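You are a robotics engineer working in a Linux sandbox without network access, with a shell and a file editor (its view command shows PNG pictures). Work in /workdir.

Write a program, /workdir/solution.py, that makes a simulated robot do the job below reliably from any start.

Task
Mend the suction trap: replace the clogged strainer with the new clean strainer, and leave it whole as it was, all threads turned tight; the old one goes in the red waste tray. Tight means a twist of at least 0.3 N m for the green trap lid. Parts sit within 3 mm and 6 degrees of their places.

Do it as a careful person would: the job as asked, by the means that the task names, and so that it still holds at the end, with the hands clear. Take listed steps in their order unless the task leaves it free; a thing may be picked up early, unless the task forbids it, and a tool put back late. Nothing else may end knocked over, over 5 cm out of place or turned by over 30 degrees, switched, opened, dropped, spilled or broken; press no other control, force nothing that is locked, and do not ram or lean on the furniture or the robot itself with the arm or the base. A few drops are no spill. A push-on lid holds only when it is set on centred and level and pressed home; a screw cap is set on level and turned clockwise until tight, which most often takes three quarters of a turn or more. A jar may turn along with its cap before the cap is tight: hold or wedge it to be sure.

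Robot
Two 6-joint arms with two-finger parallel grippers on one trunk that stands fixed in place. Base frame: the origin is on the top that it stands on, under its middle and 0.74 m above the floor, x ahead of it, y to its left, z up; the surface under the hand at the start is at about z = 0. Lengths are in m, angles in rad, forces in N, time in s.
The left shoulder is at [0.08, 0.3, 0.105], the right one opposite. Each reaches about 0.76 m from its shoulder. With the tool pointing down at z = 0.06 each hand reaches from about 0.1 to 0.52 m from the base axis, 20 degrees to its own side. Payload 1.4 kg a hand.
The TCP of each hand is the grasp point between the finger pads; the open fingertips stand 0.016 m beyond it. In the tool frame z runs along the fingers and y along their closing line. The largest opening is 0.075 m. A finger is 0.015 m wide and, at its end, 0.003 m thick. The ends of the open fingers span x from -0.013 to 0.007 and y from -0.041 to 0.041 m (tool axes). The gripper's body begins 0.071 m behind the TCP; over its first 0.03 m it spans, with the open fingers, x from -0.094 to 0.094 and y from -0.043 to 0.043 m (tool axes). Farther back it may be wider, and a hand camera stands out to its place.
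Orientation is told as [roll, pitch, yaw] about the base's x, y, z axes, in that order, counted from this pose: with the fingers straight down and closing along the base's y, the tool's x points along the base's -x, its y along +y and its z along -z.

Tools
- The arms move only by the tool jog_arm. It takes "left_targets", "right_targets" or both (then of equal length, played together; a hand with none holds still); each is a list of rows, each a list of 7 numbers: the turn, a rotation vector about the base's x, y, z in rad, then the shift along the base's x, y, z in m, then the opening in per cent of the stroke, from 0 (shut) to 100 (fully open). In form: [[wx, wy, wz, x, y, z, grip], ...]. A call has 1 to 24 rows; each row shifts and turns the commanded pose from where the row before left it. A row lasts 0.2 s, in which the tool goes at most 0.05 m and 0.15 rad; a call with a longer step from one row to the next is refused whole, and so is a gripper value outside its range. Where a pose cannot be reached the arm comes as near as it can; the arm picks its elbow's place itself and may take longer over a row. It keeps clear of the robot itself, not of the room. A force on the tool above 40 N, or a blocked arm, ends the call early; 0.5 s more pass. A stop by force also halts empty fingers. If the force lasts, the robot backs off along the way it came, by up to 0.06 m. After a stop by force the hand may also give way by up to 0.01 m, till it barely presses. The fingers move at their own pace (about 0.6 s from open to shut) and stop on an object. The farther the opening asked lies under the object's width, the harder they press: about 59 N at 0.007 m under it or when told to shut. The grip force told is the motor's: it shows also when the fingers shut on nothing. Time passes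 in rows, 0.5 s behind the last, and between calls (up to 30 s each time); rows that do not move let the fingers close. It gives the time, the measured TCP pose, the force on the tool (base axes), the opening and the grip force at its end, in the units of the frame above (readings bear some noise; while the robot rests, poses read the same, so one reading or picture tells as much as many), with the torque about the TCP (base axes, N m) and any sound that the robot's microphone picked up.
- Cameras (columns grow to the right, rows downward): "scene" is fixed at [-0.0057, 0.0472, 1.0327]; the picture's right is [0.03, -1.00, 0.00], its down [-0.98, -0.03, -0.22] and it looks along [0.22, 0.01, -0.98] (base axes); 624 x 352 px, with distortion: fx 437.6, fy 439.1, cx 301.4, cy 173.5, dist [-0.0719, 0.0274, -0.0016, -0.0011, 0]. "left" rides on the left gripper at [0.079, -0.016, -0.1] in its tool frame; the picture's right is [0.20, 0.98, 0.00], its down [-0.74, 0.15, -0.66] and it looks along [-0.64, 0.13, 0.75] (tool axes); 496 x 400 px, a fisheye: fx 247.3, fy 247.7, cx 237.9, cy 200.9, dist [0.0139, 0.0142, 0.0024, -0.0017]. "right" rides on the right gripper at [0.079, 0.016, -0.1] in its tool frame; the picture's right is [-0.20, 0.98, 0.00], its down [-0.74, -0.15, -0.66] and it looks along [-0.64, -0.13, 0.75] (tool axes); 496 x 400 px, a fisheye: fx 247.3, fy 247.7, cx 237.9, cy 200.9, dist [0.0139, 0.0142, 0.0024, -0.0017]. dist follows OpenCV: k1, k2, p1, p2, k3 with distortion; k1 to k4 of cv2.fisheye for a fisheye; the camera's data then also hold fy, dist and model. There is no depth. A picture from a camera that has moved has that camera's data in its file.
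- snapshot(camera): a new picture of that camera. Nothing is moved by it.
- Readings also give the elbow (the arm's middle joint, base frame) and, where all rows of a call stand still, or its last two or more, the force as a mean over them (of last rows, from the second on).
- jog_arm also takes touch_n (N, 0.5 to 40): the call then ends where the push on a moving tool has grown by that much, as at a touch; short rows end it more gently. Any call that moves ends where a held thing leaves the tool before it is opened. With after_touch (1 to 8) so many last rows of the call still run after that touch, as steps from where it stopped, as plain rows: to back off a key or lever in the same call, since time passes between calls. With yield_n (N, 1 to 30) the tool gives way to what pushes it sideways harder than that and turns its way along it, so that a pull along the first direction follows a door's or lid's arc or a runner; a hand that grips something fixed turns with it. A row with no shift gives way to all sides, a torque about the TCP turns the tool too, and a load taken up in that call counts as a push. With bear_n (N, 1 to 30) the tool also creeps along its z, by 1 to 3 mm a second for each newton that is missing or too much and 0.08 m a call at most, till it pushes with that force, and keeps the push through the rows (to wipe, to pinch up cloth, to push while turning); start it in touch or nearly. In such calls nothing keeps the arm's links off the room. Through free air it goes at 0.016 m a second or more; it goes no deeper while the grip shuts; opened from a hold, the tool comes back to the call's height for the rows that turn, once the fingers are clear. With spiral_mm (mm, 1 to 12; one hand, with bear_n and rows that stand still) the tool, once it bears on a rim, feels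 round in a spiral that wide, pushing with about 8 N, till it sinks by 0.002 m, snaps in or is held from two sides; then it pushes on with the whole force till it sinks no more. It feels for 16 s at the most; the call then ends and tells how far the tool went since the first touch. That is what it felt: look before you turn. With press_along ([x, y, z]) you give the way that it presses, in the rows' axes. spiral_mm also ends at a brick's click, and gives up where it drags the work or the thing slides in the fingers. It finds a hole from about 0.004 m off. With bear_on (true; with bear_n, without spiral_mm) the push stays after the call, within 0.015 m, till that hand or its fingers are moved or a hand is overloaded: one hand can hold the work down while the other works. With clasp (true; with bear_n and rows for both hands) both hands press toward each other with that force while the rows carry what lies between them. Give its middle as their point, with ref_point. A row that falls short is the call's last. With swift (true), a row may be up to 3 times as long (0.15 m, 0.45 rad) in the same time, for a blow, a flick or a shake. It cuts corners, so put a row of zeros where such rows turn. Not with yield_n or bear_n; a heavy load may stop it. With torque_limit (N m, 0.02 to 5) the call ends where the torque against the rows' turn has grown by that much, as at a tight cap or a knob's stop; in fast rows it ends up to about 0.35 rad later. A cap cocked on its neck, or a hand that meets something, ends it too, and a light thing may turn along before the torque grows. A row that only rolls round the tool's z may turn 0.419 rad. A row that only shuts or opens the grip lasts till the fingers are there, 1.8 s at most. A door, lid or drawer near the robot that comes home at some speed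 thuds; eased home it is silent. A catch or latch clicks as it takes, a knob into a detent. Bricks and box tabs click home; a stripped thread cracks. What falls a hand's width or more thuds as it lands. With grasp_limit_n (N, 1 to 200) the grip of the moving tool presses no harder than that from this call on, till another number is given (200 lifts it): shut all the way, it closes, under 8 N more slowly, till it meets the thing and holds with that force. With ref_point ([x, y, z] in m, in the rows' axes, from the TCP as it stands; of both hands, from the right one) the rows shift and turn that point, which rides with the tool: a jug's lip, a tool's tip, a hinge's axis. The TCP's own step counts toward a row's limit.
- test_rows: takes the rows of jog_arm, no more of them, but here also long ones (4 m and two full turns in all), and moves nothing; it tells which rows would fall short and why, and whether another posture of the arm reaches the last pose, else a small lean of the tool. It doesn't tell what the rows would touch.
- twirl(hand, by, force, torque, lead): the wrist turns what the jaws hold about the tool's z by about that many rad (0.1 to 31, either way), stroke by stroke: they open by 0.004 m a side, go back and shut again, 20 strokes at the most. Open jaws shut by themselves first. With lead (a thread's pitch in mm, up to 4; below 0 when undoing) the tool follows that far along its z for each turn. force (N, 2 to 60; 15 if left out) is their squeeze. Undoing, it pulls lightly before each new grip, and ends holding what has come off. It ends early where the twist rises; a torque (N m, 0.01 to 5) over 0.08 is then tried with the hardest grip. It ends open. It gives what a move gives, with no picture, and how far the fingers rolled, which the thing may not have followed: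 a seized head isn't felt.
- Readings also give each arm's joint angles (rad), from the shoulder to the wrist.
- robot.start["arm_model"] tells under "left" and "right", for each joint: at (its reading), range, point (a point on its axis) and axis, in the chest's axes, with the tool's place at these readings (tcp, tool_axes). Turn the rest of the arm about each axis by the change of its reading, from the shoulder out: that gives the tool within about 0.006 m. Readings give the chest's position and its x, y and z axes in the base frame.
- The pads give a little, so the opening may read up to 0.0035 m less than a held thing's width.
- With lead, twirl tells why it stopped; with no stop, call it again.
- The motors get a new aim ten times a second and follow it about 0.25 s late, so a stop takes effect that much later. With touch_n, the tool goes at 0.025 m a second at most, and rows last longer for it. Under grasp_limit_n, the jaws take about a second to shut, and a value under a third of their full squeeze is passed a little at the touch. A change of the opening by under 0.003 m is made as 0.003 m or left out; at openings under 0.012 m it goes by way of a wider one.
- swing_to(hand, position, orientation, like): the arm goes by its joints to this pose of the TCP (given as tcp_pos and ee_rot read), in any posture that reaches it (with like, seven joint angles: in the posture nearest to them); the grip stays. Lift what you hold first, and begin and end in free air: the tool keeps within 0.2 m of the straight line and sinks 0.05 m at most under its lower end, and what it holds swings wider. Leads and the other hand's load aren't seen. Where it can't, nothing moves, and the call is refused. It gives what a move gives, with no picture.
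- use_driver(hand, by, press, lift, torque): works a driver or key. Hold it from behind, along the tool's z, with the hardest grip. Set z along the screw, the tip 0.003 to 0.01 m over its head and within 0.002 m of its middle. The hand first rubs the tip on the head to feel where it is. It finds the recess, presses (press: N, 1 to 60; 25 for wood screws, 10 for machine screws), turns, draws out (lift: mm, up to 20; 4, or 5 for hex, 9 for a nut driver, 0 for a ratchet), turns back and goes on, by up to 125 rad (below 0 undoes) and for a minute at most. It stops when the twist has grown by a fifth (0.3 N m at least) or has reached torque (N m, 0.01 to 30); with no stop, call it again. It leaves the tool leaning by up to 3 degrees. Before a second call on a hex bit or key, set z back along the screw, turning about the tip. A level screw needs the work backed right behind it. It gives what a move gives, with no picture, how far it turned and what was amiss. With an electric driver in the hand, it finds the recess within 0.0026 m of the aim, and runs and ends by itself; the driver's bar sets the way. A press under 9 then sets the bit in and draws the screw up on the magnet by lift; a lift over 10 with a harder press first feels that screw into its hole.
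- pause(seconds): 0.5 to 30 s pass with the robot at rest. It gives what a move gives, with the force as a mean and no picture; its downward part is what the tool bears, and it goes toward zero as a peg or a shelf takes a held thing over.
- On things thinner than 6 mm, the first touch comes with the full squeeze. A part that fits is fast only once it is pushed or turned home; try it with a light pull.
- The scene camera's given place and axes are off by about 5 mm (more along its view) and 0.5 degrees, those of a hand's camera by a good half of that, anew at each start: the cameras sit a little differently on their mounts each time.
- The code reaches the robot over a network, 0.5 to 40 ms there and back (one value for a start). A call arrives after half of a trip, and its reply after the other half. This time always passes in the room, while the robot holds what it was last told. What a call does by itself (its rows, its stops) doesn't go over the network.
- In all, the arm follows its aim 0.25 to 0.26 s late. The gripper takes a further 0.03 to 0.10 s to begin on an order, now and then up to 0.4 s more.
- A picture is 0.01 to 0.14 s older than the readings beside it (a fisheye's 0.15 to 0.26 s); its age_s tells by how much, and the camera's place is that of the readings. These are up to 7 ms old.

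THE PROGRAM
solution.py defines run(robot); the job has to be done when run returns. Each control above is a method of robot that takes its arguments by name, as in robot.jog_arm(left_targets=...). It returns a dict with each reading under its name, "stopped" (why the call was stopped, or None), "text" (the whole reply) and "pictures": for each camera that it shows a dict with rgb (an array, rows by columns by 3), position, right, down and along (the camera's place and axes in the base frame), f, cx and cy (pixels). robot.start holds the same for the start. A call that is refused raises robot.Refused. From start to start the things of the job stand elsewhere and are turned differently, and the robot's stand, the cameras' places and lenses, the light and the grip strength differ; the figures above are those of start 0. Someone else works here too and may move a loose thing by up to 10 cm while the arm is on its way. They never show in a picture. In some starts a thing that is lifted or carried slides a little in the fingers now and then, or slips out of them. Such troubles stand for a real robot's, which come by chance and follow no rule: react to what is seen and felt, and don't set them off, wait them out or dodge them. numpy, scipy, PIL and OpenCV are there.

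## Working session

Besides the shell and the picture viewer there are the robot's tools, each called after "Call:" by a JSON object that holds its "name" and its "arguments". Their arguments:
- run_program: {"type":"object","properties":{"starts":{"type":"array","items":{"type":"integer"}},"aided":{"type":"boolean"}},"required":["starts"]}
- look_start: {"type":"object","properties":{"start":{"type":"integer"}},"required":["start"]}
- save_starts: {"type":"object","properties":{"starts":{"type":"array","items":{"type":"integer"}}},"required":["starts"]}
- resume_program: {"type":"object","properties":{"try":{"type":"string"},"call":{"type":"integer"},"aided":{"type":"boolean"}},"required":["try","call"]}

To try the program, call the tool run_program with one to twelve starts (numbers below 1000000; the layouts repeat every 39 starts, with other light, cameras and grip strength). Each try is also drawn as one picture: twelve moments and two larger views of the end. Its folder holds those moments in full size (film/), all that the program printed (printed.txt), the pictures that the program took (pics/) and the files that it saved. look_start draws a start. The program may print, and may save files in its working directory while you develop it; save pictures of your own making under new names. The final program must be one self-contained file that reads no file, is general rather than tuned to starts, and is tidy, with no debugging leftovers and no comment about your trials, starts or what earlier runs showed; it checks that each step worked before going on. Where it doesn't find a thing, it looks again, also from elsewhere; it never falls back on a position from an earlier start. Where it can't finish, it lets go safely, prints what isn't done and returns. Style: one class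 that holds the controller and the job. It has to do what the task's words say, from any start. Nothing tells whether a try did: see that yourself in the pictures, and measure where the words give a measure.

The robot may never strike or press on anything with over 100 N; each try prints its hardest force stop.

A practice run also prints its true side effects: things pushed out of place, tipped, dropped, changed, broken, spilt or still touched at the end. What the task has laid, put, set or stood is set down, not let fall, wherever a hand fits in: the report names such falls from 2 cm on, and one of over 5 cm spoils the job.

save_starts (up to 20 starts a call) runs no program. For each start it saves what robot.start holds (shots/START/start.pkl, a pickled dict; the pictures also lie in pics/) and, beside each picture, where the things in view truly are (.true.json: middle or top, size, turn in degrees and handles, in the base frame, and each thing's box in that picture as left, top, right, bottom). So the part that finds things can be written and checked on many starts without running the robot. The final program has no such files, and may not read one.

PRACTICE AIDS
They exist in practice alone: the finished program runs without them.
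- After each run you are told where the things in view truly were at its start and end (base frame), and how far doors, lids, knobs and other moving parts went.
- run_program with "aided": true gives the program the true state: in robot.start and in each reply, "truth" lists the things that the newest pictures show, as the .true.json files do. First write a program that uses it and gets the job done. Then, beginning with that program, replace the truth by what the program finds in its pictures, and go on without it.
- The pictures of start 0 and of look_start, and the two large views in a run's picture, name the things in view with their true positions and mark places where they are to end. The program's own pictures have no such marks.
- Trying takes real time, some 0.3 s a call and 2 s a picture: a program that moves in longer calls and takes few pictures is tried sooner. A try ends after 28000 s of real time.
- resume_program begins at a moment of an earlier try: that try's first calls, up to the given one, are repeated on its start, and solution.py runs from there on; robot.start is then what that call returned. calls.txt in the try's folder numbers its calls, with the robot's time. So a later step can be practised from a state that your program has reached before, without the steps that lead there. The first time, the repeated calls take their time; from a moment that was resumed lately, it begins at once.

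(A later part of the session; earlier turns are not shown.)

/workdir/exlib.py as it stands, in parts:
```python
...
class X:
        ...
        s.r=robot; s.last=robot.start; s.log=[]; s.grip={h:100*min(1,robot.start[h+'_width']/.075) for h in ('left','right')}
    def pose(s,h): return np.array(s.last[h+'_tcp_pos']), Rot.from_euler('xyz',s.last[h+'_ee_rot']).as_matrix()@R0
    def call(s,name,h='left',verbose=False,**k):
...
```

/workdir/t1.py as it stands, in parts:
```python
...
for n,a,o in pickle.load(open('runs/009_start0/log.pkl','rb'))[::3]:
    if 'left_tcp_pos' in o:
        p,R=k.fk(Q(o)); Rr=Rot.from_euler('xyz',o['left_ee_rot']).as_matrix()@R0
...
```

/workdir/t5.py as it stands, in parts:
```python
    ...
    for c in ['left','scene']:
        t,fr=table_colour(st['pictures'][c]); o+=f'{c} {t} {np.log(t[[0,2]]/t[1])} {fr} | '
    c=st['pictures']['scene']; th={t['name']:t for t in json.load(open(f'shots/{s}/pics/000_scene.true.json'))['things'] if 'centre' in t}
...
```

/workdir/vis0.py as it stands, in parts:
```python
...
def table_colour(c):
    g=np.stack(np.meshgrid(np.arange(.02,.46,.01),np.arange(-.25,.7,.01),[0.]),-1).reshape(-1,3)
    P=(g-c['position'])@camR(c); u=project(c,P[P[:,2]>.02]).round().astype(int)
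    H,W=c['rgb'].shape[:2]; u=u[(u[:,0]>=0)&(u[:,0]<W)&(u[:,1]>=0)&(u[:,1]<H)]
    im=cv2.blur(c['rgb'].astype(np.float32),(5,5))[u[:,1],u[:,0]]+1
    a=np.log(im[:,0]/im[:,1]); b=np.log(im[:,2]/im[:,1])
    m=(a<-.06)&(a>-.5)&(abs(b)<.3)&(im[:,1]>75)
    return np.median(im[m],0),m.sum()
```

View /workdir/viz/m.png

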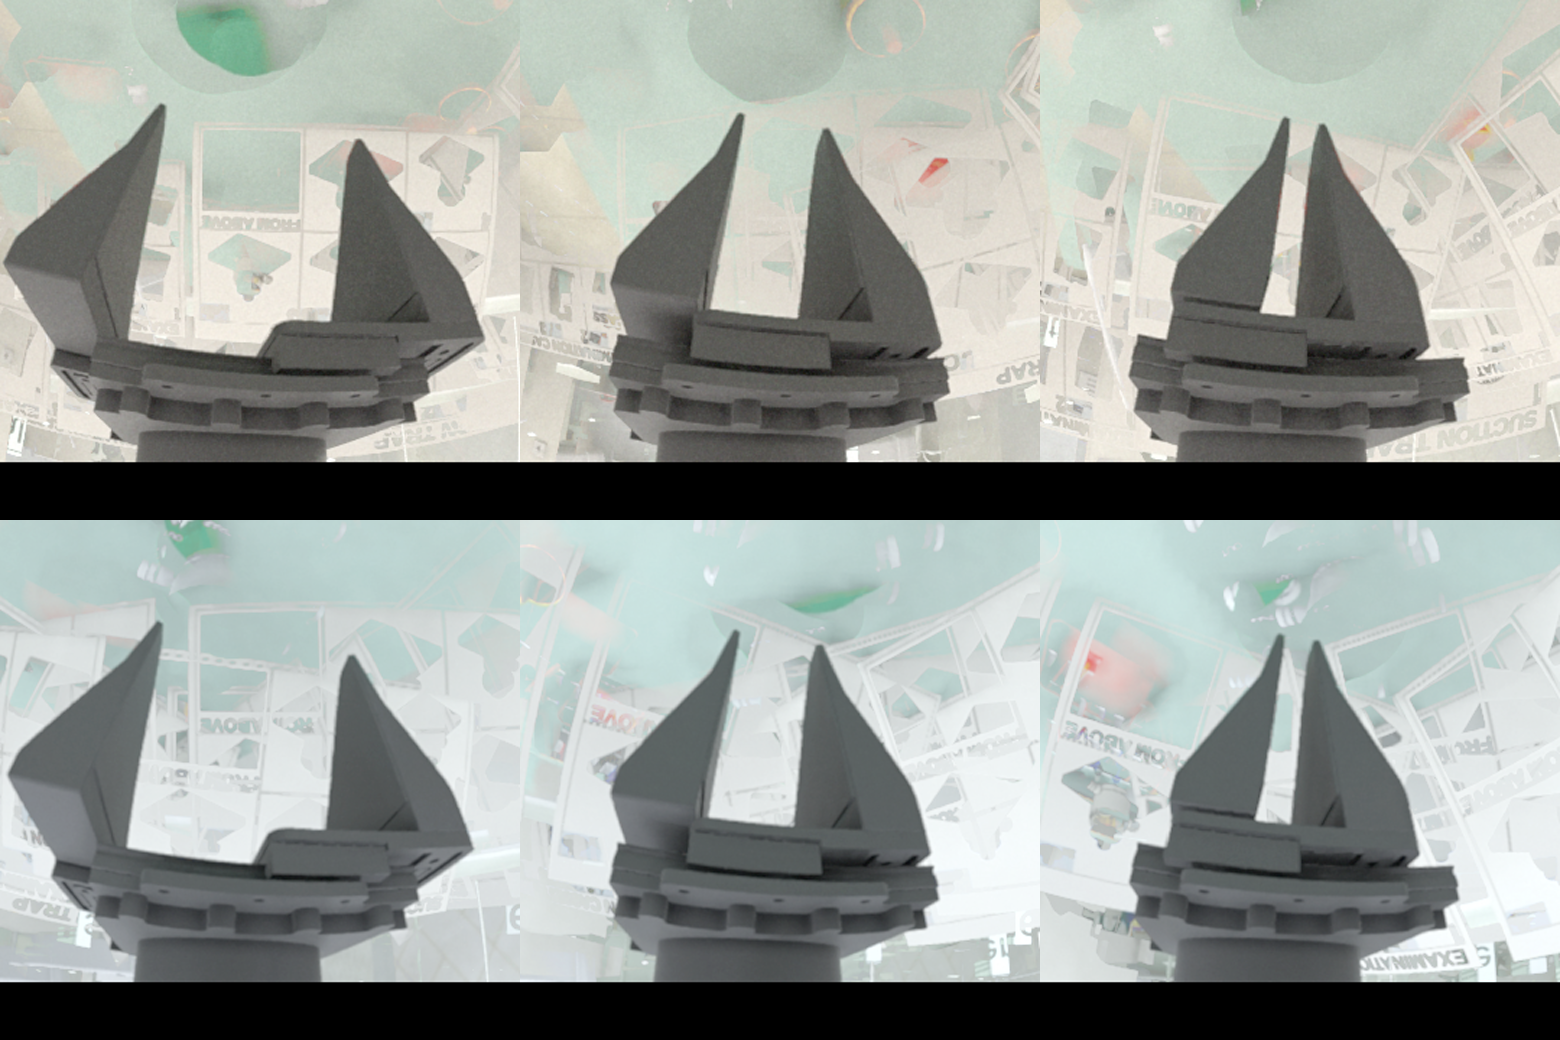

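```bash
mkdir -p /workdir/src && cd /workdir && cat > src/a_head.py <<'E'
"""Mend the suction trap: lid off, baffle out, change the strainer, baffle in, lid on and tight."""
from types import SimpleNamespace as Record

import cv2
import numpy as np
from scipy.spatial.transform import Rotation

UP = np.array([0.0, 0.0, 1.0])
TOOL_DOWN = np.diag([-1.0, 1.0, -1.0])


# ---------------------------------------------------------------- rigid motions

def frame(place=(0, 0, 0), turn=(0, 0, 0)):
    """4 x 4 pose from a place and a rotation vector or matrix."""
    pose = np.eye(4)
    turn = np.asarray(turn, float)
    pose[:3, :3] = turn if turn.ndim == 2 else cv2.Rodrigues(turn)[0]
    pose[:3, 3] = place
    return pose


def inverse(pose):
    return frame(-pose[:3, :3].T @ pose[:3, 3], pose[:3, :3].T)


def carry(pose, points):
    return np.asarray(points, float) @ pose[:3, :3].T + pose[:3, 3]


def unit(vectors):
    return vectors / (np.linalg.norm(vectors, axis=-1, keepdims=True) + 1e-12)


def gap(start, end):
    """Shift and rotation vector that lead from one pose to another."""
    turn = Rotation.from_matrix(end[:3, :3] @ start[:3, :3].T).as_rotvec()
    return np.r_[end[:3, 3] - start[:3, 3], turn]


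def stepped(pose, step):
    """The pose shifted by step[:3] and turned about its own origin by step[3:]."""
    return frame(pose[:3, 3] + step[:3], frame(turn=step[3:])[:3, :3] @ pose[:3, :3])


def swung(pose, point, turn):
    """The pose turned about a point."""
    return frame(point, turn) @ frame(-np.asarray(point)) @ pose


def arc(start, end):
    """Rotation vector of the shortest turn from one direction to another."""
    axis = np.cross(start, end)
    return unit(axis) * np.arctan2(np.linalg.norm(axis), np.dot(start, end))


def wrapped(angle):
    return (angle + np.pi) % (2 * np.pi) - np.pi
E
cat > src/b_shapes.py <<'E'


# ---------------------------------------------------------------- shapes

NOTHING, GREEN, BLUE, YELLOW, RED, WHITE, SLATE, MUD, FINGER, UNSURE = range(10)


def turned(colours, profile, place=np.eye(4)):
    """Solid of revolution from (radius, height) pairs in mm, with a colour for each face."""
    profile = np.reshape(profile, (-1, 2)) / 1000
    return Record(profile=profile, place=place, colours=np.resize(colours, len(profile) - 1))


def tapered(colour, low, high, place=np.eye(4)):
    """Convex solid between two rectangles, each (z, least x, most x, least y, most y) in mm."""
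    corners = np.array([[r[i], r[j], r[0]] for r in (low, high)
                        for i, j in ((1, 3), (2, 3), (2, 4), (1, 4))]) / 1000
    faces = corners[[(0, 1, 2), (4, 5, 6), (0, 1, 4), (1, 2, 5), (2, 3, 6), (3, 0, 7)]]
    normals = unit(np.cross(faces[:, 1] - faces[:, 0], faces[:, 2] - faces[:, 0]))
    normals *= np.sign(np.sum(normals * (faces[:, 0] - corners.mean(0)), 1))[:, None]
    edges = [(k + i, k + (i + 1) % 4) for k in (0, 4) for i in range(4)] + [(i, i + 4) for i in range(4)]
    return Record(profile=None, place=place, colours=np.full(6, colour), normals=normals,
                  levels=np.sum(normals * faces[:, 0], 1), edges=corners[edges])


def meet(solid, eye, rays):
    """Distance along each ray to a solid and the face that is met, all in the solid's frame."""
    with np.errstate(all='ignore'):
        if solid.profile is None:
            rate = rays @ solid.normals.T
            reach = (solid.levels - solid.normals @ eye) / rate
            enter = np.where(rate < 0, reach, -np.inf)
            leave = np.where(rate >= 0, reach, np.inf).min(1)
            near = enter.max(1)
            return np.where((near < leave) & (near > 0), near, np.inf), enter.argmax(1)
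        (r0, z0), (dr, dz) = solid.profile[:-1].T, np.diff(solid.profile, axis=0).T
        flat = np.abs(dz) < 1e-6
        rise, spread = rays[:, 2:], np.sum(rays[:, :2] ** 2, 1, keepdims=True)
        drift, off = rays[:, :2] @ eye[:2, None], eye[:2] @ eye[:2]
        slope = dr / np.where(flat, 1, dz)
        radius = r0 + slope * (eye[2] - z0)
        a, b = spread - (slope * rise) ** 2, drift - radius * slope * rise
        root = np.sqrt(b * b - a * (off - radius ** 2))
        near = np.full(a.shape, np.inf)
        for sign in (-1, 1):
            reach = np.where(flat, (z0 - eye[2]) / rise, (sign * root - b) / a)
            share = np.where(flat, (np.sqrt(off + reach * (2 * drift + reach * spread)) - r0) / dr,
                             (eye[2] + reach * rise - z0) / dz)
            near = np.where((share >= 0) & (share <= 1) & (reach > 0) & (reach < near), reach, near)
        return near.min(1), near.argmin(1)


def cast(scene, rays):
    """Distance, colour and face that camera rays meet in a list of (shape, pose in the camera)."""
    near = np.full(len(rays), np.inf)
    colour, face = np.zeros((2, len(rays)), int)
    solids = [(solid, pose) for shape, pose in scene for solid in shape]
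    for number, (solid, pose) in enumerate(solids, 1):
        back = inverse(pose @ solid.place)
        reach, met = meet(solid, back[:3, 3], rays @ back[:3, :3].T)
        front = reach < near
        near[front], colour[front], face[front] = reach[front], solid.colours[met[front]], 100 * number + met[front]
    return near, colour, face


def contours(shape, eye, pitch):
    """Points and tangents on all creases and outlines of a shape that is seen from an eye."""
    points, tangents = [], []
    for solid in shape:
        own = []
        if solid.profile is None:
            lines = list(solid.edges)
        else:
            lines, seen = [], carry(inverse(solid.place), eye)
            for radius, height in solid.profile[solid.profile[:, 0] > 0]:
                angle = np.linspace(0, 2 * np.pi, int(2 * np.pi * radius / pitch) + 4, endpoint=False)
                cos, sin = np.cos(angle), np.sin(angle)
                own.append((np.c_[radius * cos, radius * sin, height + 0 * cos], np.c_[-sin, cos, 0 * cos]))
            for (r0, z0), (r1, z1) in zip(solid.profile, solid.profile[1:]):
                if abs(z1 - z0) > pitch:
                    cos = (r0 + (r1 - r0) / (z1 - z0) * (seen[2] - z0)) / (np.hypot(*seen[:2]) + 1e-9)
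                    for angle in np.arctan2(seen[1], seen[0]) + np.array([-1, 1]) * np.arccos(np.clip(cos, -1, 1)):
                        lines.append([(r * np.cos(angle), r * np.sin(angle), z) for r, z in ((r0, z0), (r1, z1))])
        for start, end in np.reshape(lines, (-1, 2, 3)):
            count = int(np.linalg.norm(end - start) / pitch)
            share = (np.arange(count)[:, None] + 0.5) / max(count, 1)
            own.append((start + share * (end - start), np.tile(unit(end - start), (count, 1))))
        points.append(carry(solid.place, np.vstack([p for p, _ in own])))
        tangents.append(np.vstack([t for _, t in own]) @ solid.place[:3, :3].T)
    return np.vstack(points), np.vstack(tangents)
E
cat > src/c_pictures.py <<'E'


# ---------------------------------------------------------------- pictures

def project(view, points):
    """Pixels of points given in the camera's frame."""
    x, y, z = np.moveaxis(points, -1, 0)
    k = view.dist
    if view.fisheye:
        radius = np.hypot(x, y) + 1e-12
        angle = np.arctan2(radius, z)
        scale = angle * np.polyval([k[3], k[2], k[1], k[0], 1], angle ** 2) / radius
        x, y = x * scale, y * scale
    else:
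        x, y = (np.clip(v / np.maximum(z, 1e-3), -1.2, 1.2) for v in (x, y))
        square = x * x + y * y
        scale = np.polyval([k[4], k[1], k[0], 1], square)
        x, y = (x * scale + 2 * k[2] * x * y + k[3] * (square + 2 * x * x),
                y * scale + 2 * k[3] * x * y + k[2] * (square + 2 * y * y))
    return np.stack([x, y], -1) * view.focal + view.centre


def unproject(view, pixels):
    """Unit rays of pixels in the camera's frame."""
    wanted = (np.asarray(pixels, float) - view.centre) / view.focal
    guess = wanted.copy()
    for _ in range(5):
        if view.fisheye:
            angle = np.linalg.norm(guess, axis=-1, keepdims=True)
            rays = np.concatenate([unit(guess) * np.sin(angle), np.cos(angle)], -1)
        else:
            rays = unit(np.concatenate([guess, np.ones_like(guess[..., :1])], -1))
        guess += 0.9 * (wanted - (project(view, rays) - view.centre) / view.focal)
    return rays


def sample(image, pixels):
    """Interpolated values of an image at an array of pixels."""
    flat = np.asarray(pixels, np.float32).reshape(-1, 2)
    padded = np.resize(flat, (len(flat) // 1000 + 1, 1000, 2))
    values = cv2.remap(image, padded, None, cv2.INTER_LINEAR, borderMode=cv2.BORDER_REPLICATE)
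    return values.reshape(-1, *image.shape[2:])[:len(flat)].reshape(np.shape(pixels)[:-1] + image.shape[2:])


def in_picture(view, pixels, margin=3):
    inside = np.all((pixels > margin) & (pixels < view.size - 1 - margin), -1)
    return inside & (np.linalg.norm(pixels - view.centre, axis=-1) < 262 - margin) if view.fisheye else inside


def ramp(values, low, high):
    return np.clip((values - low) / (high - low), 0, 1)


def table_colour(view, known=None):
    """The colour of the table top, which all other colours are measured against."""
    spots = np.mgrid[0.02:0.46:0.01, -0.3:0.7:0.01, 0:1].reshape(3, -1).T
    pixels = project(view, carry(inverse(view.pose), spots))
    colours = sample(cv2.blur(view.rgb, (5, 5)), pixels[in_picture(view, pixels)])
    red, blue = np.log(colours[:, [0, 2]] / colours[:, [1]]).T
    likely = (red < -0.06) & (red > -0.5) & (np.abs(blue) < 0.3) & (colours[:, 1] > 75)
    if known is not None:
        likely &= np.hypot(red - np.log(known[0] / known[1]), blue - np.log(known[2] / known[1])) < 0.07
    if likely.sum() < 40:
        return known if known is not None else np.array([150.0, 178.0, 160.0])
    return np.median(colours[likely], 0)


def make_view(picture, pose, known_table=None):
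    """A picture with its camera's data and, for each colour, how well each pixel matches it."""
    rgb = np.asarray(picture['rgb'], np.float32) + 1
    view = Record(rgb=rgb, pose=pose, fisheye=picture['model'] == 'fisheye', dist=picture['dist'],
                  focal=np.array([picture['f'], picture['fy']]), size=np.array(rgb.shape[1::-1]),
                  centre=np.array([picture['cx'], picture['cy']]))
    view.table = table_colour(view, known_table)
    view.tone = cv2.GaussianBlur(rgb, (0, 0), 0.8) / view.table.astype(np.float32)
    tone = view.tone + 0.03
    red, blue = np.log(tone[..., 0] / tone[..., 1]), np.log(tone[..., 2] / tone[..., 1])
    light = view.tone.max(2)
    plain = ramp(red, -0.12, 0.0) * ramp(red, 0.6, 0.4) * ramp(blue, -0.3, -0.12) * ramp(blue, 0.7, 0.5)
    dark = plain * ramp(light, 0.85, 0.5)
    view.match = {
        GREEN: ramp(red, -0.17, -0.4) * ramp(blue, 0.15, 0.0),
        BLUE: ramp(blue - red, 0.45, 0.85) * ramp(red, 0.0, -0.2) * ramp(blue, 0.1, 0.3),
        YELLOW: ramp(blue, -0.3, -0.7) * ramp(red, 0.0, 0.15) * ramp(red, 0.85, 0.65),
        RED: ramp(red, 0.5, 0.85) * ramp(blue, -0.7, -0.4),
        WHITE: ramp(red, 0.03, 0.12) * plain * ramp(light, 0.4, 0.85),
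        SLATE: dark,
        FINGER: dark,
        MUD: ramp(light, 0.6, 0.35) * ramp(blue, -0.8, -0.4) * ramp(red, -0.1, 0.1),
    }
    view.bare = ramp(np.hypot(red, blue), 0.13, 0.07) * ramp(light, 0.45, 0.6)
    return view


def expected_edges(view, shape, pose, others, spacing):
    """The edges that a shape should show: points on it, pixels, normals and both sides' colours."""
    distance = np.linalg.norm(pose[:3, 3])
    own, tangents = contours(shape, inverse(pose)[:3, 3], max(0.001, spacing * distance / view.focal[0]))
    points = carry(pose, own)
    keep = cast([(shape, pose)], unit(points))[0] > np.linalg.norm(points, axis=1) - 0.002
    own, points, tangents = own[keep], points[keep], tangents[keep]
    pixels = project(view, points)
    along = unit(project(view, points + 1e-4 * tangents @ pose[:3, :3].T) - pixels)
    normals = np.c_[-along[:, 1], along[:, 0]]
    rays = unproject(view, pixels + np.array([-4, -1.2, 1.2, 4])[:, None, None] * normals).reshape(-1, 3)
    depth, colour, face = (a.reshape(4, -1) for a in cast([(shape, pose)] + others, rays))
    mine = (face > 0) & (face < 100 * len(shape) + 100)
    hidden = ~mine & (depth < np.linalg.norm(points, axis=1))
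    hidden |= (colour == UNSURE) | (~mine & (colour == FINGER))
    keep = in_picture(view, pixels) & ~hidden.any(0) & (face[1] != face[2]) & (mine[1] | mine[2])
    clean = (colour[0] == colour[1]) & (colour[2] == colour[3])
    crease = colour[1] == colour[2]
    keep &= ~crease | (clean & (face[0] == face[1]) & (face[2] == face[3]))
    return Record(own=own[keep], pixels=pixels[keep], normals=normals[keep], crease=crease[keep],
                  back=colour[1, keep], front=colour[2, keep], hidden=1 - keep.mean() if len(keep) else 1)


def find_edges(view, edges, reach):
    """How far along its normal each edge is found, and how clearly."""
    offsets = np.arange(-reach - 4, reach + 4.1, 0.5)
    spots = edges.pixels[:, None] + offsets[:, None] * edges.normals[:, None]
    tone = sample(view.tone, spots)
    level = np.zeros(spots.shape[:2], np.float32)
    for colour in set(edges.back) | set(edges.front):
        if colour in view.match:
            sign = (edges.front == colour) * 1.0 - (edges.back == colour)
            level[sign != 0] += sign[sign != 0, None] * sample(view.match[colour], spots[sign != 0])
    level[(edges.back != NOTHING) & (edges.front != NOTHING)] *= 0.7
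    change = np.linalg.norm(tone[:, 2:] - tone[:, :-2], axis=2)
    rise = (level[:, 11:-5] + level[:, 14:-2] - level[:, 5:-11] - level[:, 2:-14]) / 2
    shading = change[:, 7:-7] / (tone[:, 8:-8].max(2) + 0.2)
    clarity = np.where(edges.crease[:, None], np.minimum(4 * shading, 0.6 + shading) * (reach <= 4), rise)
    rows = np.arange(len(spots))[:, None]
    best = np.argmax(clarity * np.exp(-0.5 * (offsets[8:-8] / reach) ** 2), 1)[:, None]
    near = best + 7 + np.arange(-3, 4)
    steepest = near[rows, np.argmax(change[rows, near], 1)[:, None]] + np.arange(-2, 3)
    weights = change[rows, steepest]
    weights = np.maximum(weights - 0.5 * weights[:, 2:3], 1e-9)
    found = np.sum(weights * offsets[steepest + 1], 1) / weights.sum(1)
    return found, ramp(clarity[rows, best][:, 0], 0.2, 0.6)


def pixel_rates(view, points, normals, pivot):
    """How fast points move along picture normals as they are shifted and turned about a pivot."""
    pixels = project(view, points)
    shift = np.stack([np.sum((project(view, points + step) - pixels) * normals, 1) / 1e-5
                      for step in 1e-5 * np.eye(3)], 1)
    return np.c_[shift, np.cross(points - pivot, shift)]


def fit(view, shape, pose, doubt, others=(), reaches=(14, 8, 4, 3)):
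    """Move a shape's pose in the camera's frame onto the edges in the picture.

    doubt is the covariance of the given pose. The result tells which share of the outline was found."""
    guess, trust = pose, np.linalg.inv(doubt)
    result = Record(pose=pose, share=0.0, count=0, doubt=doubt, edges=None)
    for reach in reaches:
        edges = expected_edges(view, shape, pose, list(others), 5 if reach > 4 else 3)
        if np.sum(~edges.crease) < 10:
            return Record(pose=pose, share=0.0, count=0, doubt=doubt, edges=None)
        found, clarity = find_edges(view, edges, reach)
        targets = edges.pixels + found[:, None] * edges.normals
        for width in np.geomspace(reach / 2, max(0.7, reach / 8), 5):
            points = carry(pose, edges.own)
            miss = np.sum((targets - project(view, points)) * edges.normals, 1)
            rates = pixel_rates(view, points, edges.normals, pose[:3, 3])
            weights = clarity * np.where(edges.crease, 0.3, 1) / (1 + (miss / width) ** 2) ** 2 / (1.5 * width) ** 2
            known = rates.T @ (weights[:, None] * rates) + trust
            pose = stepped(pose, np.linalg.solve(known, rates.T @ (weights * miss) + trust @ gap(pose, guess)))
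        good = ((clarity > 0.3) & (np.abs(miss) < 1.5))[~edges.crease]
        edges.targets, edges.weights, edges.miss = targets, weights, miss
        result = Record(pose=pose, share=good.mean(), count=good.sum(), doubt=np.linalg.inv(known), edges=edges)
    return result
E
cat > dev.py <<'E'
import pickle,glob,json,sys,time
def _load():
    import os
    for f in sorted(glob.glob('/workdir/src/[a-e]_*.py')): exec(compile(open(f).read(),f,'exec'),globals())
_load()
np.set_printoptions(precision=4,suppress=True,linewidth=160)
def campose(p):
    R=np.array([p['right'],p['down'],p['along']]).T; u,_,v=np.linalg.svd(R)
    return frame(p['position'],u@v)
def toolpose(o,h='left'): return frame(o[h+'_tcp_pos'],Rotation.from_euler('xyz',o[h+'_ee_rot']).as_matrix()@TOOL_DOWN)
def snaps(run,cam='left'):
    L=pickle.load(open(f'/workdir/runs/{run}/log.pkl','rb')); last=None; out=[]
    for l in L:
        if l[0]=='snap':
            if l[1]==cam: out.append(Record(pic=l[2]['pictures'][cam],read=last,truth={t['name']:t for t in l[2].get('truth',[]) if 'centre' in t}))
        elif l[0]!='rec' and 'left_tcp_pos' in l[2]: last=l[2]
    return out
def draw(view,fits,S=3):
    im=cv2.resize(np.clip(view.rgb,0,255).astype(np.uint8)[...,::-1],None,fx=S,fy=S,interpolation=cv2.INTER_CUBIC)
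    for f in fits:
        e=f.edges
        if e is None: continue
        px=project(view,carry(f.pose,e.own))
        for p,w,m,c in zip(px,e.weights,e.miss,e.crease):
            col=((255,255,0) if c else (255,0,255)) if w>.03 else (0,0,255)
            cv2.circle(im,tuple(((p+.5)*S*4-2).round().astype(int)),5,col,-1,cv2.LINE_AA,2)
    return im
def sheet(ims,cols=3,S=520,out='/workdir/viz/m.png'):
    ims=[cv2.resize(i,(S,int(S*i.shape[0]/i.shape[1])),interpolation=cv2.INTER_AREA) for i in ims]
    H=max(i.shape[0] for i in ims); ims=[cv2.copyMakeBorder(i,0,H-i.shape[0],0,0,0) for i in ims]
    while len(ims)%cols: ims.append(np.zeros_like(ims[0]))
    cv2.imwrite(out,np.vstack([np.hstack(ims[i:i+cols]) for i in range(0,len(ims),cols)]))
def cut(im,view,f,pad=12,S=3):
    px=project(view,carry(f.pose,f.edges.own)); c=(px.min(0)+px.max(0))/2; h=int(((px.max(0)-px.min(0)).max()/2+pad)*S); x,y=(c*S).astype(int)+900
    return cv2.copyMakeBorder(im,900,900,900,900,0)[y-h:y+h,x-h:x+h]
E
cat > t6.py <<'E'
from dev import *
M={'left':[],'right':[]}
for s in range(40):
    st=pickle.load(open(f'shots/{s}/start.pkl','rb'))
    for h in M: M[h].append(gap(frame(),inverse(toolpose(st,h))@campose(st['pictures'][h])))
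for h in M: print(h,np.mean(M[h],0),np.std(M[h],0))
p=st['pictures']['left']; v=make_view(p,campose(p)); px=np.array([[10,200],[240,5],[100,100.],[470,300]]); print(project(v,unproject(v,px))-px)
p=st['pictures']['scene']; v=make_view(p,campose(p)); px=np.array([[1,1],[620,350.]]); print(project(v,unproject(v,px))-px)
g=st['pictures']['left']['rgb'].max(2); print([ (r,g[int(200-r*.7071),int(238+r*.7071)]) for r in range(255,282,3)])
E
python3 t6.py
```

```text
left [ 0.0785 -0.0153 -0.1002 -0.5995 -0.488   1.3037] [0.0002 0.0002 0.0002 0.001  0.0013 0.0013]
right [ 0.0791  0.0163 -0.1    -0.5149 -0.6324  1.6899] [0.0002 0.0002 0.0002 0.0011 0.0012 0.0013]
[[-0. -0.]
 [ 0. -0.]
 [-0. -0.]
 [ 0.  0.]]
[[ 0.0076  0.0041]
 [-0.0156 -0.0092]]
[(255, np.uint8(158)), (258, np.uint8(149)), (261, np.uint8(139)), (264, np.uint8(129)), (267, np.uint8(120)), (270, np.uint8(121)), (273, np.uint8(131)), (276, np.uint8(153)), (279, np.uint8(187))]
```

```bash
cd /workdir && cat > t7.py <<'E'
from dev import *
from scipy.optimize import least_squares
D=[]
for k,st in enumerate((0,13,26,33,34)):
    sn=snaps(f'010_start{st}')
    mount=np.mean([inverse(toolpose(s.read))@campose(s.pic) for s in sn],0)
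    for w in range(4):
        g=[s for i,s in enumerate(sn) if i%4==w]
        p=dict(g[0].pic); p['rgb']=np.max([s.pic['rgb'] for s in g],0)
        v=make_view(p,campose(p),); gr=v.rgb.mean(2); v.match[FINGER]=ramp(gr,140,80)
        D.append((k,v,mount,np.mean([s.read['left_width'] for s in g])))
gm=np.max([s.pic['rgb'].max(2) for s in sn],0); yy,xx=np.nonzero(gm<25); r=np.hypot(xx-238,yy-201); print('black from',r[yy<200].min())
def fingers(P,w):
    out=[]
    for a,b in zip(P,P[1:]):
        for s in (1,-1):
            r=[(z,x0,x1,*sorted((s*w*500,s*(w*500+t)))) for z,x0,x1,t in (a,b)]
            out.append(tapered(FINGER,*r))
    return out
P=np.array([[16,-3,3,2.5],[0,-7,7,7],[-45,-20,20,26],[-62,-20,20,26]],float)
T=np.zeros((5,6))
def pose(k,m,T): return inverse(stepped(m,T[k]))
P0=P.copy()
for it,reach in enumerate((24,20,14,10,8,6,5,5)):
    obs=[]
    for k,v,m,w in D:
        sh=fingers(P,w); Tc=pose(k,m,T); e=expected_edges(v,sh,Tc,[],3); f,c=find_edges(v,e,reach)
        keep=(~e.crease)&(c>.5)&(e.own[:,2]>-.05)
        # express each point by its section weights
        o=e.own[keep]*1000; z=o[:,2]; x0,x1,t=[np.interp(-z,-P[:,0],P[:,j]) for j in (1,2,3)]
        obs.append((np.interp(-z,-P[:,0],np.arange(len(P))),(o[:,0]-x0)/(x1-x0),(abs(o[:,1])-w*500)/t,np.sign(o[:,1]),(e.pixels+f[:,None]*e.normals)[keep],e.normals[keep]))
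    def res(x):
        Pp=x[:P.size].reshape(-1,4); Tt=x[P.size:].reshape(5,6); out=[]
        for (k,v,m,w),(a,b,c,s,tg,n) in zip(D,obs):
            z,x0,x1,t=[np.interp(a,np.arange(len(P)),Pp[:,j]) for j in range(4)]
            pts=np.c_[x0+b*(x1-x0),s*(w*500+c*t),z]/1000
            out.append(np.sum((project(v,carry(pose(k,m,Tt),pts))-tg)*n,1))
        return np.r_[np.concatenate(out),((Pp-P0)/[3,5,5,5]).ravel(),(Pp[0,0]-16)*10,(Tt/([.001]*3+[.002]*3)).ravel()]
    r=least_squares(res,np.r_[P.ravel(),T.ravel()],loss='soft_l1',f_scale=1,x_scale=np.r_[np.ones(P.size),np.ones(30)*.001],max_nfev=10)
    P=r.x[:P.size].reshape(-1,4); T=r.x[P.size:].reshape(5,6); print(it,np.median(abs(r.fun)))
print(P.round(1),T*1000)
ims=[]
for k,v,m,w in D[:4]+D[8:10]:
    f=fit(v,fingers(P,w),pose(k,m,T),np.eye(6)*1e-12,reaches=(4,)); ims.append(draw(v,[f])[400:1100,250:1200])
sheet(ims)
E
time python3 t7.py
```

```text
black from 289.110705439975
0 0.6172488162758585
1 0.6174931099380037
2 0.5533465454216584
3 0.542181328303259
4 0.5411217588764752
5 0.542749672780258
6 0.5428141955395951
7 0.54121318251084
[[ 16.   -2.4   8.5   3.2]
 [  1.4 -15.2   7.4   5.1]
 [-37.3 -38.7  10.9  15.8]
 [-61.4 -39.9  10.2  27.6]] [[ 0.2775  0.7754  1.8424 19.5656  0.4653  7.4037]
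 [-1.0363  1.4474  2.8706  9.4968 -1.1332 -0.54  ]
 [ 1.7196  1.2153 -1.3253  6.1811 -1.7934  4.9544]
 [ 2.0016 -0.0127  0.8024 11.7754  0.7197  3.4768]
 [-0.716   1.0425  4.1422  6.8508 -0.6454  1.962 ]]
real	0m8.027s
user	0m12.350s
sys	0m0.383s
```

View /workdir/viz/m.png

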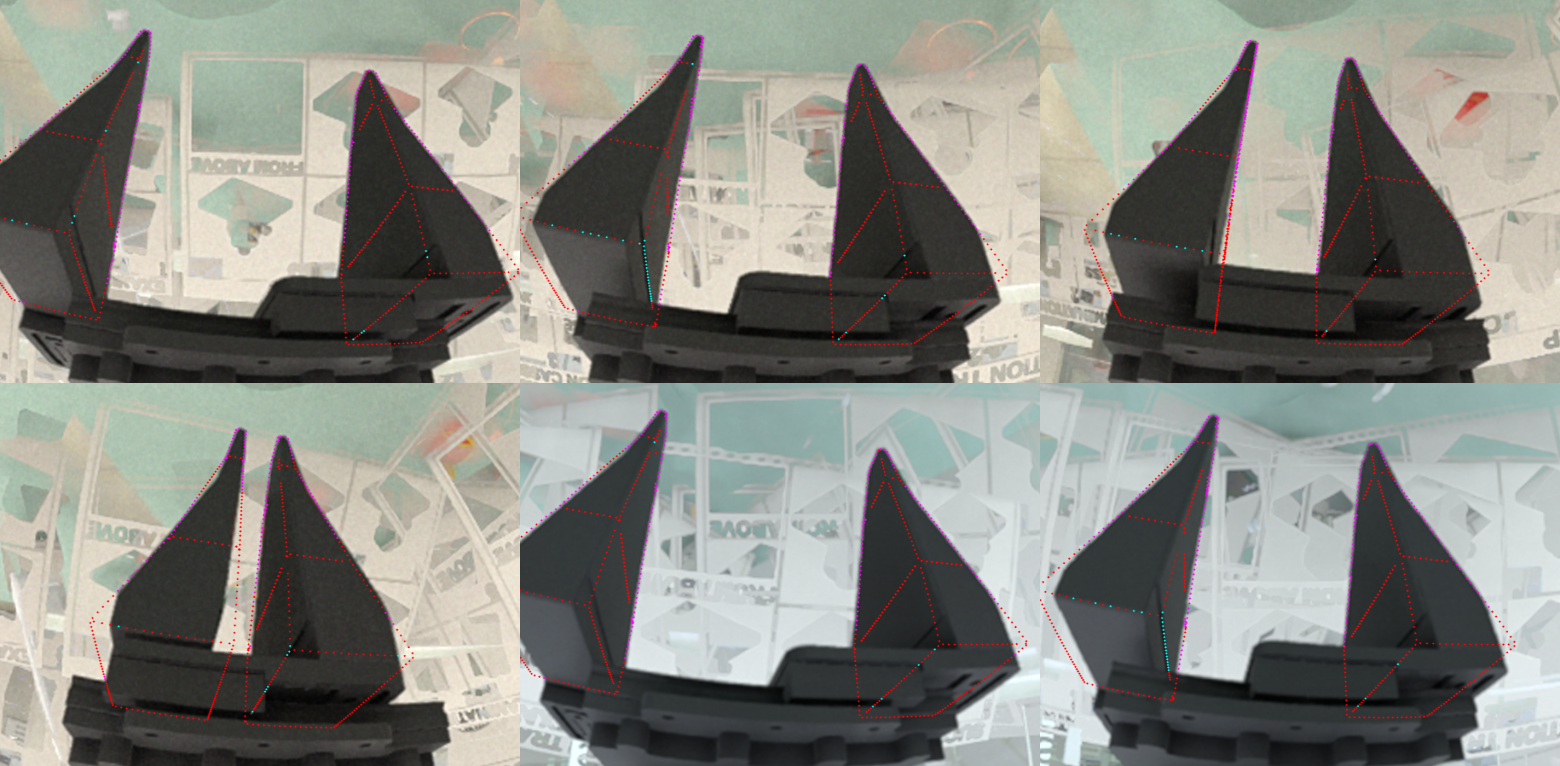

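```bash
cd /workdir && sed -i 's/< 262 - margin/< 286 - margin/' src/c_pictures.py && cat > t7.py <<'E'
from dev import *
from scipy.optimize import least_squares
D=[]
for k,st in enumerate((0,13,26,33,34)):
    sn=snaps(f'010_start{st}')
    mount=np.mean([inverse(toolpose(s.read))@campose(s.pic) for s in sn],0)
    for w in range(4):
        g=[s for i,s in enumerate(sn) if i%4==w]
        p=dict(g[0].pic); p['rgb']=np.max([s.pic['rgb'] for s in g],0)
        v=make_view(p,campose(p),); gr=v.rgb.mean(2); v.match[FINGER]=ramp(gr,140,80)
        D.append((k,v,mount,np.mean([s.read['left_width'] for s in g])))
def fingers(P,w):
    out=[]
    for a,b in zip(P,P[1:]):
        for s in (1,-1):
            r=[(z,x0,x1,*sorted((s*(w*500+y0),s*(w*500+y1)))) for z,x0,x1,y0,y1 in (a,b)]
            out.append(tapered(FINGER,*r))
    return out
P=np.array([[16,-6,6,0,3],[2,-14,7,0,5],[-25,-30,9,1,12],[-55,-40,10,4,25],[-70,-40,8,4,22]],float)
T=np.zeros((5,6)); Tm=np.zeros(6)
def pose(k,m,T): return inverse(stepped(m,T[k]))
P0=P.copy()
S=[]
for s in range(40):
    st=pickle.load(open(f'shots/{s}/start.pkl','rb')); p=st['pictures']['left']; S.append((make_view(p,campose(p)),inverse(toolpose(st))@campose(p),st['left_width']))
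for it,reach in enumerate((24,20,14,10,8,6,5,5,5,5,5,5)):
    obs=[]
    for k,v,m,w in D:
        sh=fingers(P,w); Tc=pose(k,m,T); e=expected_edges(v,sh,Tc,[],3); f,c=find_edges(v,e,reach)
        keep=(~e.crease)&(c>.5)&(e.own[:,2]>-.064)
        o=e.own[keep]*1000; z=o[:,2]; x0,x1,y0,y1=[np.interp(-z,-P[:,0],P[:,j]) for j in (1,2,3,4)]
        obs.append((np.interp(-z,-P[:,0],np.arange(len(P))),(o[:,0]-x0)/(x1-x0),(abs(o[:,1])-w*500-y0)/(y1-y0),np.sign(o[:,1]),(e.pixels+f[:,None]*e.normals)[keep],e.normals[keep]))
    def res(x):
        Pp=x[:P.size].reshape(P.shape); Tt=x[P.size:].reshape(5,6); out=[]
        for (k,v,m,w),(a,b,c,s,tg,n) in zip(D,obs):
            z,x0,x1,y0,y1=[np.interp(a,np.arange(len(P)),Pp[:,j]) for j in range(5)]
            pts=np.c_[x0+b*(x1-x0),s*(w*500+y0+c*(y1-y0)),z]/1000
            out.append(np.sum((project(v,carry(pose(k,m,Tt),pts))-tg)*n,1))
        return np.r_[np.concatenate(out),((Pp-P0)/[3,3,3,3,3]).ravel(),(Tt/([.002]*3+[.003]*3)).ravel()]
    def res2(x): return np.r_[res(x),np.repeat((x[P.size:].reshape(5,6).mean(0)-Tm)/([.0002]*3+[.0005]*3),50)]
    r=least_squares(res2,np.r_[P.ravel(),T.ravel()],loss='soft_l1',f_scale=.7,x_scale=np.r_[np.ones(P.size),np.ones(30)*.001],max_nfev=10)
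    P=r.x[:P.size].reshape(P.shape); T=r.x[P.size:].reshape(5,6)
    if it in (5,8,11):
        G=[]
        for v,m,w in S:
            f=fit(v,fingers(P,w),inverse(m),np.diag([.003**2]*3+[.005**2]*3),reaches=(16,10,6,5)); G.append(np.r_[gap(m,inverse(f.pose)),f.share])
        G=np.array(G); print(it,np.median(abs(r.fun)),np.median(G,0)*1000,G.std(0)*1000,G[:,6].min()); Tm=Tm-np.median(G,0)[:6]
print(P.round(1),T*1000)
ims=[]
for k,v,m,w in D[:4]+D[8:10]:
    f=fit(v,fingers(P,w),pose(k,m,T),np.eye(6)*1e-12,reaches=(5,)); ims.append(draw(v,[f])[400:1100,250:1200])
sheet(ims)
E
time python3 t7.py
```

```text
5 0.22638212567218763 [  2.2206  -0.9873  -0.7875  -0.8655   0.191   -0.5356 638.7161] [ 2.5668  1.6526  2.7815  2.0711  0.8589  1.539  39.2083] 0.4672489082969432
8 0.2153605374135311 [  0.123   -1.0045  -0.481   -1.2259  -0.227   -0.9011 635.2438] [ 2.5725  1.6472  2.8055  2.0197  0.8378  1.5008 36.9181] 0.4767932489451477
11 0.22038299705299003 [  0.0701  -0.9261  -0.1646  -1.3341  -0.4409  -0.831  622.8266] [ 2.579   1.637   2.6894  1.9942  0.9645  1.307  39.7409] 0.44933920704845814
[[ 15.9  -4.7   5.6   0.1   2.9]
 [  8.4 -11.6   5.3  -0.1   4.4]
 [-11.  -28.8   6.2   0.7   7.1]
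 [-52.6 -65.6   5.8   3.2  24.5]
 [-69.1 -40.    2.1   5.5  25.6]] [[-2.6916 -0.8625  1.3232  8.4708  2.7833  3.391 ]
 [-3.825   0.5963  2.5559  2.0564 -0.8625 -0.4475]
 [-0.7284  0.3879 -1.7612 -0.9102 -3.454   5.8365]
 [-0.9452 -1.541   0.52    2.8909  1.5669 -2.1068]
 [-3.5197 -0.0755  3.6989 -1.7535  0.1236  0.7285]]
real	0m19.450s
user	0m25.677s
sys	0m0.758s
```

View /workdir/viz/m.png

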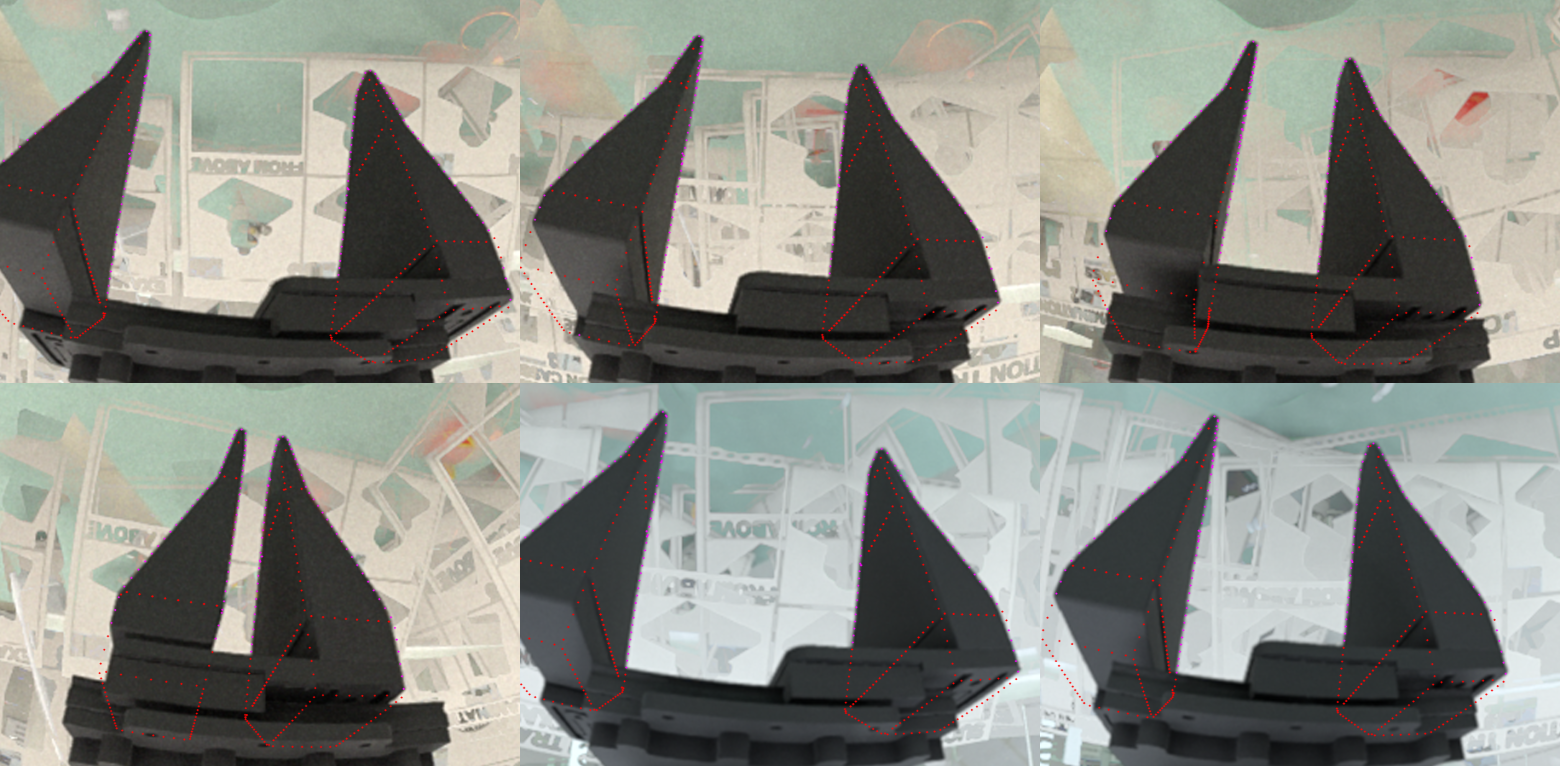

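```bash
cd /workdir && cat > src/d_things.py <<'E'


FINGER_SECTIONS = ((16, -4.7, 5.6, 0, 2.9), (8.4, -11.6, 5.3, 0, 4.4), (-11, -28.8, 6.2, 0.7, 7.1),
                   (-52.6, -65.6, 5.8, 3.2, 24.5))


def gripper_shape(width):
    """Both fingers at an opening, and a block for all that lies behind them, in the tool's frame."""
    solids = [tapered(UNSURE, (-52.6, -80, 6, -30 - 500 * width, 30 + 500 * width), (-110, -80, 25, -80, 80))]
    for side in (1, -1):
        sections = [(z, x0, x1, *sorted(side * (500 * width + y) for y in (y0, y1)))
                    for z, x0, x1, y0, y1 in FINGER_SECTIONS]
        solids += [tapered(FINGER, low, high) for low, high in zip(sections, sections[1:])]
    return solids
E
cat > calib.py <<'E'
from dev import *
from scipy.spatial import cKDTree
def calibrate(data,make,P,sig,iters=4,quiet=False):
    """data: records with view,pose,doubt,others"""
    P=dict(P); keys=[k for k in sig]; P0=dict(P)
    for it in range(iters):
        H=np.diag([1/sig[k]**2 for k in keys]); g=np.array([(P0[k]-P[k])/sig[k]**2 for k in keys]); sh=make(**P); ms=[]
        for d in data:
            f=fit(d.view,sh,d.pose,d.doubt,d.others,reaches=(30,20,14,8,4,3) if it==0 else (6,4,3)); d.fit=f
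            if f.share<.35: continue
            d.pose=f.pose; e=f.edges; pts=carry(f.pose,e.own); A=pixel_rates(d.view,pts,e.normals,f.pose[:3,3])
            eye=inverse(f.pose)[:3,3]; pitch=max(.001,3*np.linalg.norm(f.pose[:3,3])/d.view.focal[0]); B=[]
            def near(sh):
                c,t=contours(sh,eye,.0007); i=cKDTree(c).query(e.own)[1]; dd=c[i]-e.own; return dd-t[i]*np.sum(dd*t[i],1)[:,None]
            b=near(sh)
            for k in keys:
                dd=(near(make(**{**P,k:P[k]+.1}))-b)/.1
                dd[np.linalg.norm(dd,axis=1)>.002]=0
                B.append(np.sum(A[:,:3]*(dd@f.pose[:3,:3].T),1))
            B=np.array(B).T; W=e.weights[:,None]; K=np.linalg.inv(A.T@(W*A)+np.linalg.inv(d.doubt)); C=B.T@(W*A)
            H+=B.T@(W*B)-C@K@C.T; g+=B.T@(e.weights*e.miss)-C@K@A.T@(e.weights*e.miss); ms.append((f.share,np.median(abs(e.miss[~e.crease]))))
        x=np.linalg.solve(H,g)
        for k,v in zip(keys,x): P[k]+=v
        print(it,len(ms),np.mean(ms,0),{k:round(float(P[k]),2) for k in keys})
    return P
def loose(t=.02,r=.1): return np.diag([t*t]*3+[r*r]*3)
def truepose(t,h):
    return frame(np.array(t['centre'])-[0,0,h/2],[0,0,np.radians(t['yaw'])])
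MOUNT={}
def mount_of(sn,st):
    G=[]
    for s in sn:
        v=make_view(s.pic,campose(s.pic)); m=inverse(toolpose(s.read))@v.pose
        f=fit(v,gripper_shape(s.read['left_width']),inverse(m),np.diag([.003**2]*3+[.005**2]*3),reaches=(16,10,6,5))
        G.append(np.r_[gap(m,inverse(f.pose)),f.share])
    G=np.array(G); print('mount',st,np.median(G,0)*1000,(np.percentile(G,84,0)-np.percentile(G,16,0))*500)
    return stepped(m,np.median(G,0)[:6])
def closed(pt=6,px=85,py=70,rb=38,zl=85,zs=104,rs=44,rk=22,zk=128,rp=11,zp=50,lp=75,zq=50,lq=75,rq=11,ch=1.5,rs0=44):
    side=lambda s,z: frame((0,0,z/1000),(0,s*np.pi/2,0))
    return [tapered(SLATE,(0,-px,px,-py,py),(pt,-px,px,-py,py)),turned(WHITE,(rb,pt,rb,zl)),
      turned(WHITE,(rp,36,rp,lp,0,lp),side(1,zp)),turned(WHITE,(rq,36,rq,lq,0,lq),side(-1,zq)),
      turned(GREEN,(0,zl,rs0,zl,rs,zs,rk,zs,rk,zk,0,zk))]
E
cat > t8.py <<'E'
from calib import *
data=[]
for st in (0,13,26,33,34):
    sn=snaps(f'010_start{st}'); m=MOUNT[st]=mount_of(sn,st)
    for s in sn[::2]:
        if 'suction trap' not in s.truth: continue
        v=make_view(s.pic,toolpose(s.read)@m)
        data.append(Record(view=v,pose=inverse(v.pose)@truepose(s.truth['suction trap'],.098),doubt=loose(),others=[(gripper_shape(s.read['left_width']),inverse(m))]))
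pickle.dump(MOUNT,open('mount.pkl','wb'))
P=dict(pt=6,px=85,py=70,rb=38,zl=85,zs=104,rs=44,rk=22,zk=128,rp=11,zp=50,lp=75,zq=50,lq=75,rq=11,rs0=44)
t=time.time()
P=calibrate(data,closed,P,dict(pt=2,px=.05,py=.05,rb=2,zl=2,zs=3,rs=1,rs0=1,rk=1,zk=1,rp=3,zp=10,lp=5,zq=10,lq=5,rq=3),5)
print(time.time()-t,np.round([d.fit.share for d in data],2))
sheet([cut(draw(d.view,[d.fit]),d.view,d.fit) for d in data[1::9][:6]])
E
time python3 t8.py
```

```text
mount 0 [ -2.392   -1.9258   0.7487   3.0845   1.1957  -1.3758 887.8349] [ 0.3155  0.3075  0.433   0.8703  0.4917  1.2023 79.2865]
mount 13 [ -3.6415   0.3423   1.9506   0.6216  -0.4176  -0.5876 931.0345] [ 0.4477  0.1717  0.8469  0.7086  0.3808  1.0382 58.8821]
mount 26 [ -1.0374  -0.3644  -2.1723  -3.402   -0.0188   0.7114 853.9823] [  0.3341   0.1926   0.5341   0.8882   0.6237   0.5878 114.1525]
mount 33 [ -0.6854  -1.7773   0.0497   0.6883   0.3811  -1.6293 898.7559] [ 0.2884  0.1918  0.2484  0.9113  0.4379  1.0223 70.2665]
mount 34 [ -3.0647  -0.373    2.7882  -2.3026   0.       0.0368 824.7031] [ 0.5849  0.2292  0.9784  0.9902  0.3872  0.9522 72.9191]
0 55 [0.6663 0.6724] {'pt': 5.19, 'px': 85.0, 'py': 70.04, 'rb': 38.07, 'zl': 83.79, 'zs': 101.54, 'rs': 43.93, 'rs0': 43.91, 'rk': 21.83, 'zk': 125.79, 'rp': 10.87, 'zp': 45.81, 'lp': 73.51, 'zq': 49.82, 'lq': 73.95, 'rq': 11.02}
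1 55 [0.696  0.5937] {'pt': 5.06, 'px': 84.99, 'py': 70.05, 'rb': 38.15, 'zl': 83.05, 'zs': 100.06, 'rs': 43.86, 'rs0': 43.85, 'rk': 21.71, 'zk': 124.49, 'rp': 10.79, 'zp': 42.9, 'lp': 72.87, 'zq': 50.19, 'lq': 73.09, 'rq': 11.02}
2 55 [0.7149 0.5415] {'pt': 5.35, 'px': 84.99, 'py': 70.06, 'rb': 38.26, 'zl': 82.43, 'zs': 98.98, 'rs': 43.8, 'rs0': 43.79, 'rk': 21.63, 'zk': 123.54, 'rp': 10.77, 'zp': 40.63, 'lp': 72.42, 'zq': 50.75, 'lq': 72.38, 'rq': 11.01}
3 55 [0.7417 0.5007] {'pt': 6.17, 'px': 84.99, 'py': 70.06, 'rb': 38.4, 'zl': 82.17, 'zs': 98.45, 'rs': 43.75, 'rs0': 43.75, 'rk': 21.58, 'zk': 123.11, 'rp': 10.76, 'zp': 38.67, 'lp': 71.93, 'zq': 51.74, 'lq': 71.77, 'rq': 11.01}
4 55 [0.7792 0.4827] {'pt': 7.53, 'px': 84.99, 'py': 70.06, 'rb': 38.58, 'zl': 82.11, 'zs': 98.18, 'rs': 43.73, 'rs0': 43.72, 'rk': 21.55, 'zk': 122.91, 'rp': 10.79, 'zp': 36.68, 'lp': 71.46, 'zq': 53.18, 'lq': 71.2, 'rq': 11.01}
19.938610553741455 [0.85 0.87 0.66 0.62 0.91 0.79 0.79 0.88 0.51 0.76 0.69 0.86 0.76 0.85 0.78 0.83 0.76 0.75 0.85 0.81 0.85 0.87 0.68 0.85 0.74 0.64 0.83 0.78 0.74 0.78 0.77
 0.51 0.75 0.78 0.9  0.77 0.89 0.78 0.73 0.84 0.79 0.9  0.79 0.85 0.84 0.88 0.81 0.72 0.8  0.85 0.78 0.8  0.65 0.67 0.68]
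real	0m27.134s
user	0m26.699s
sys	0m0.620s
```

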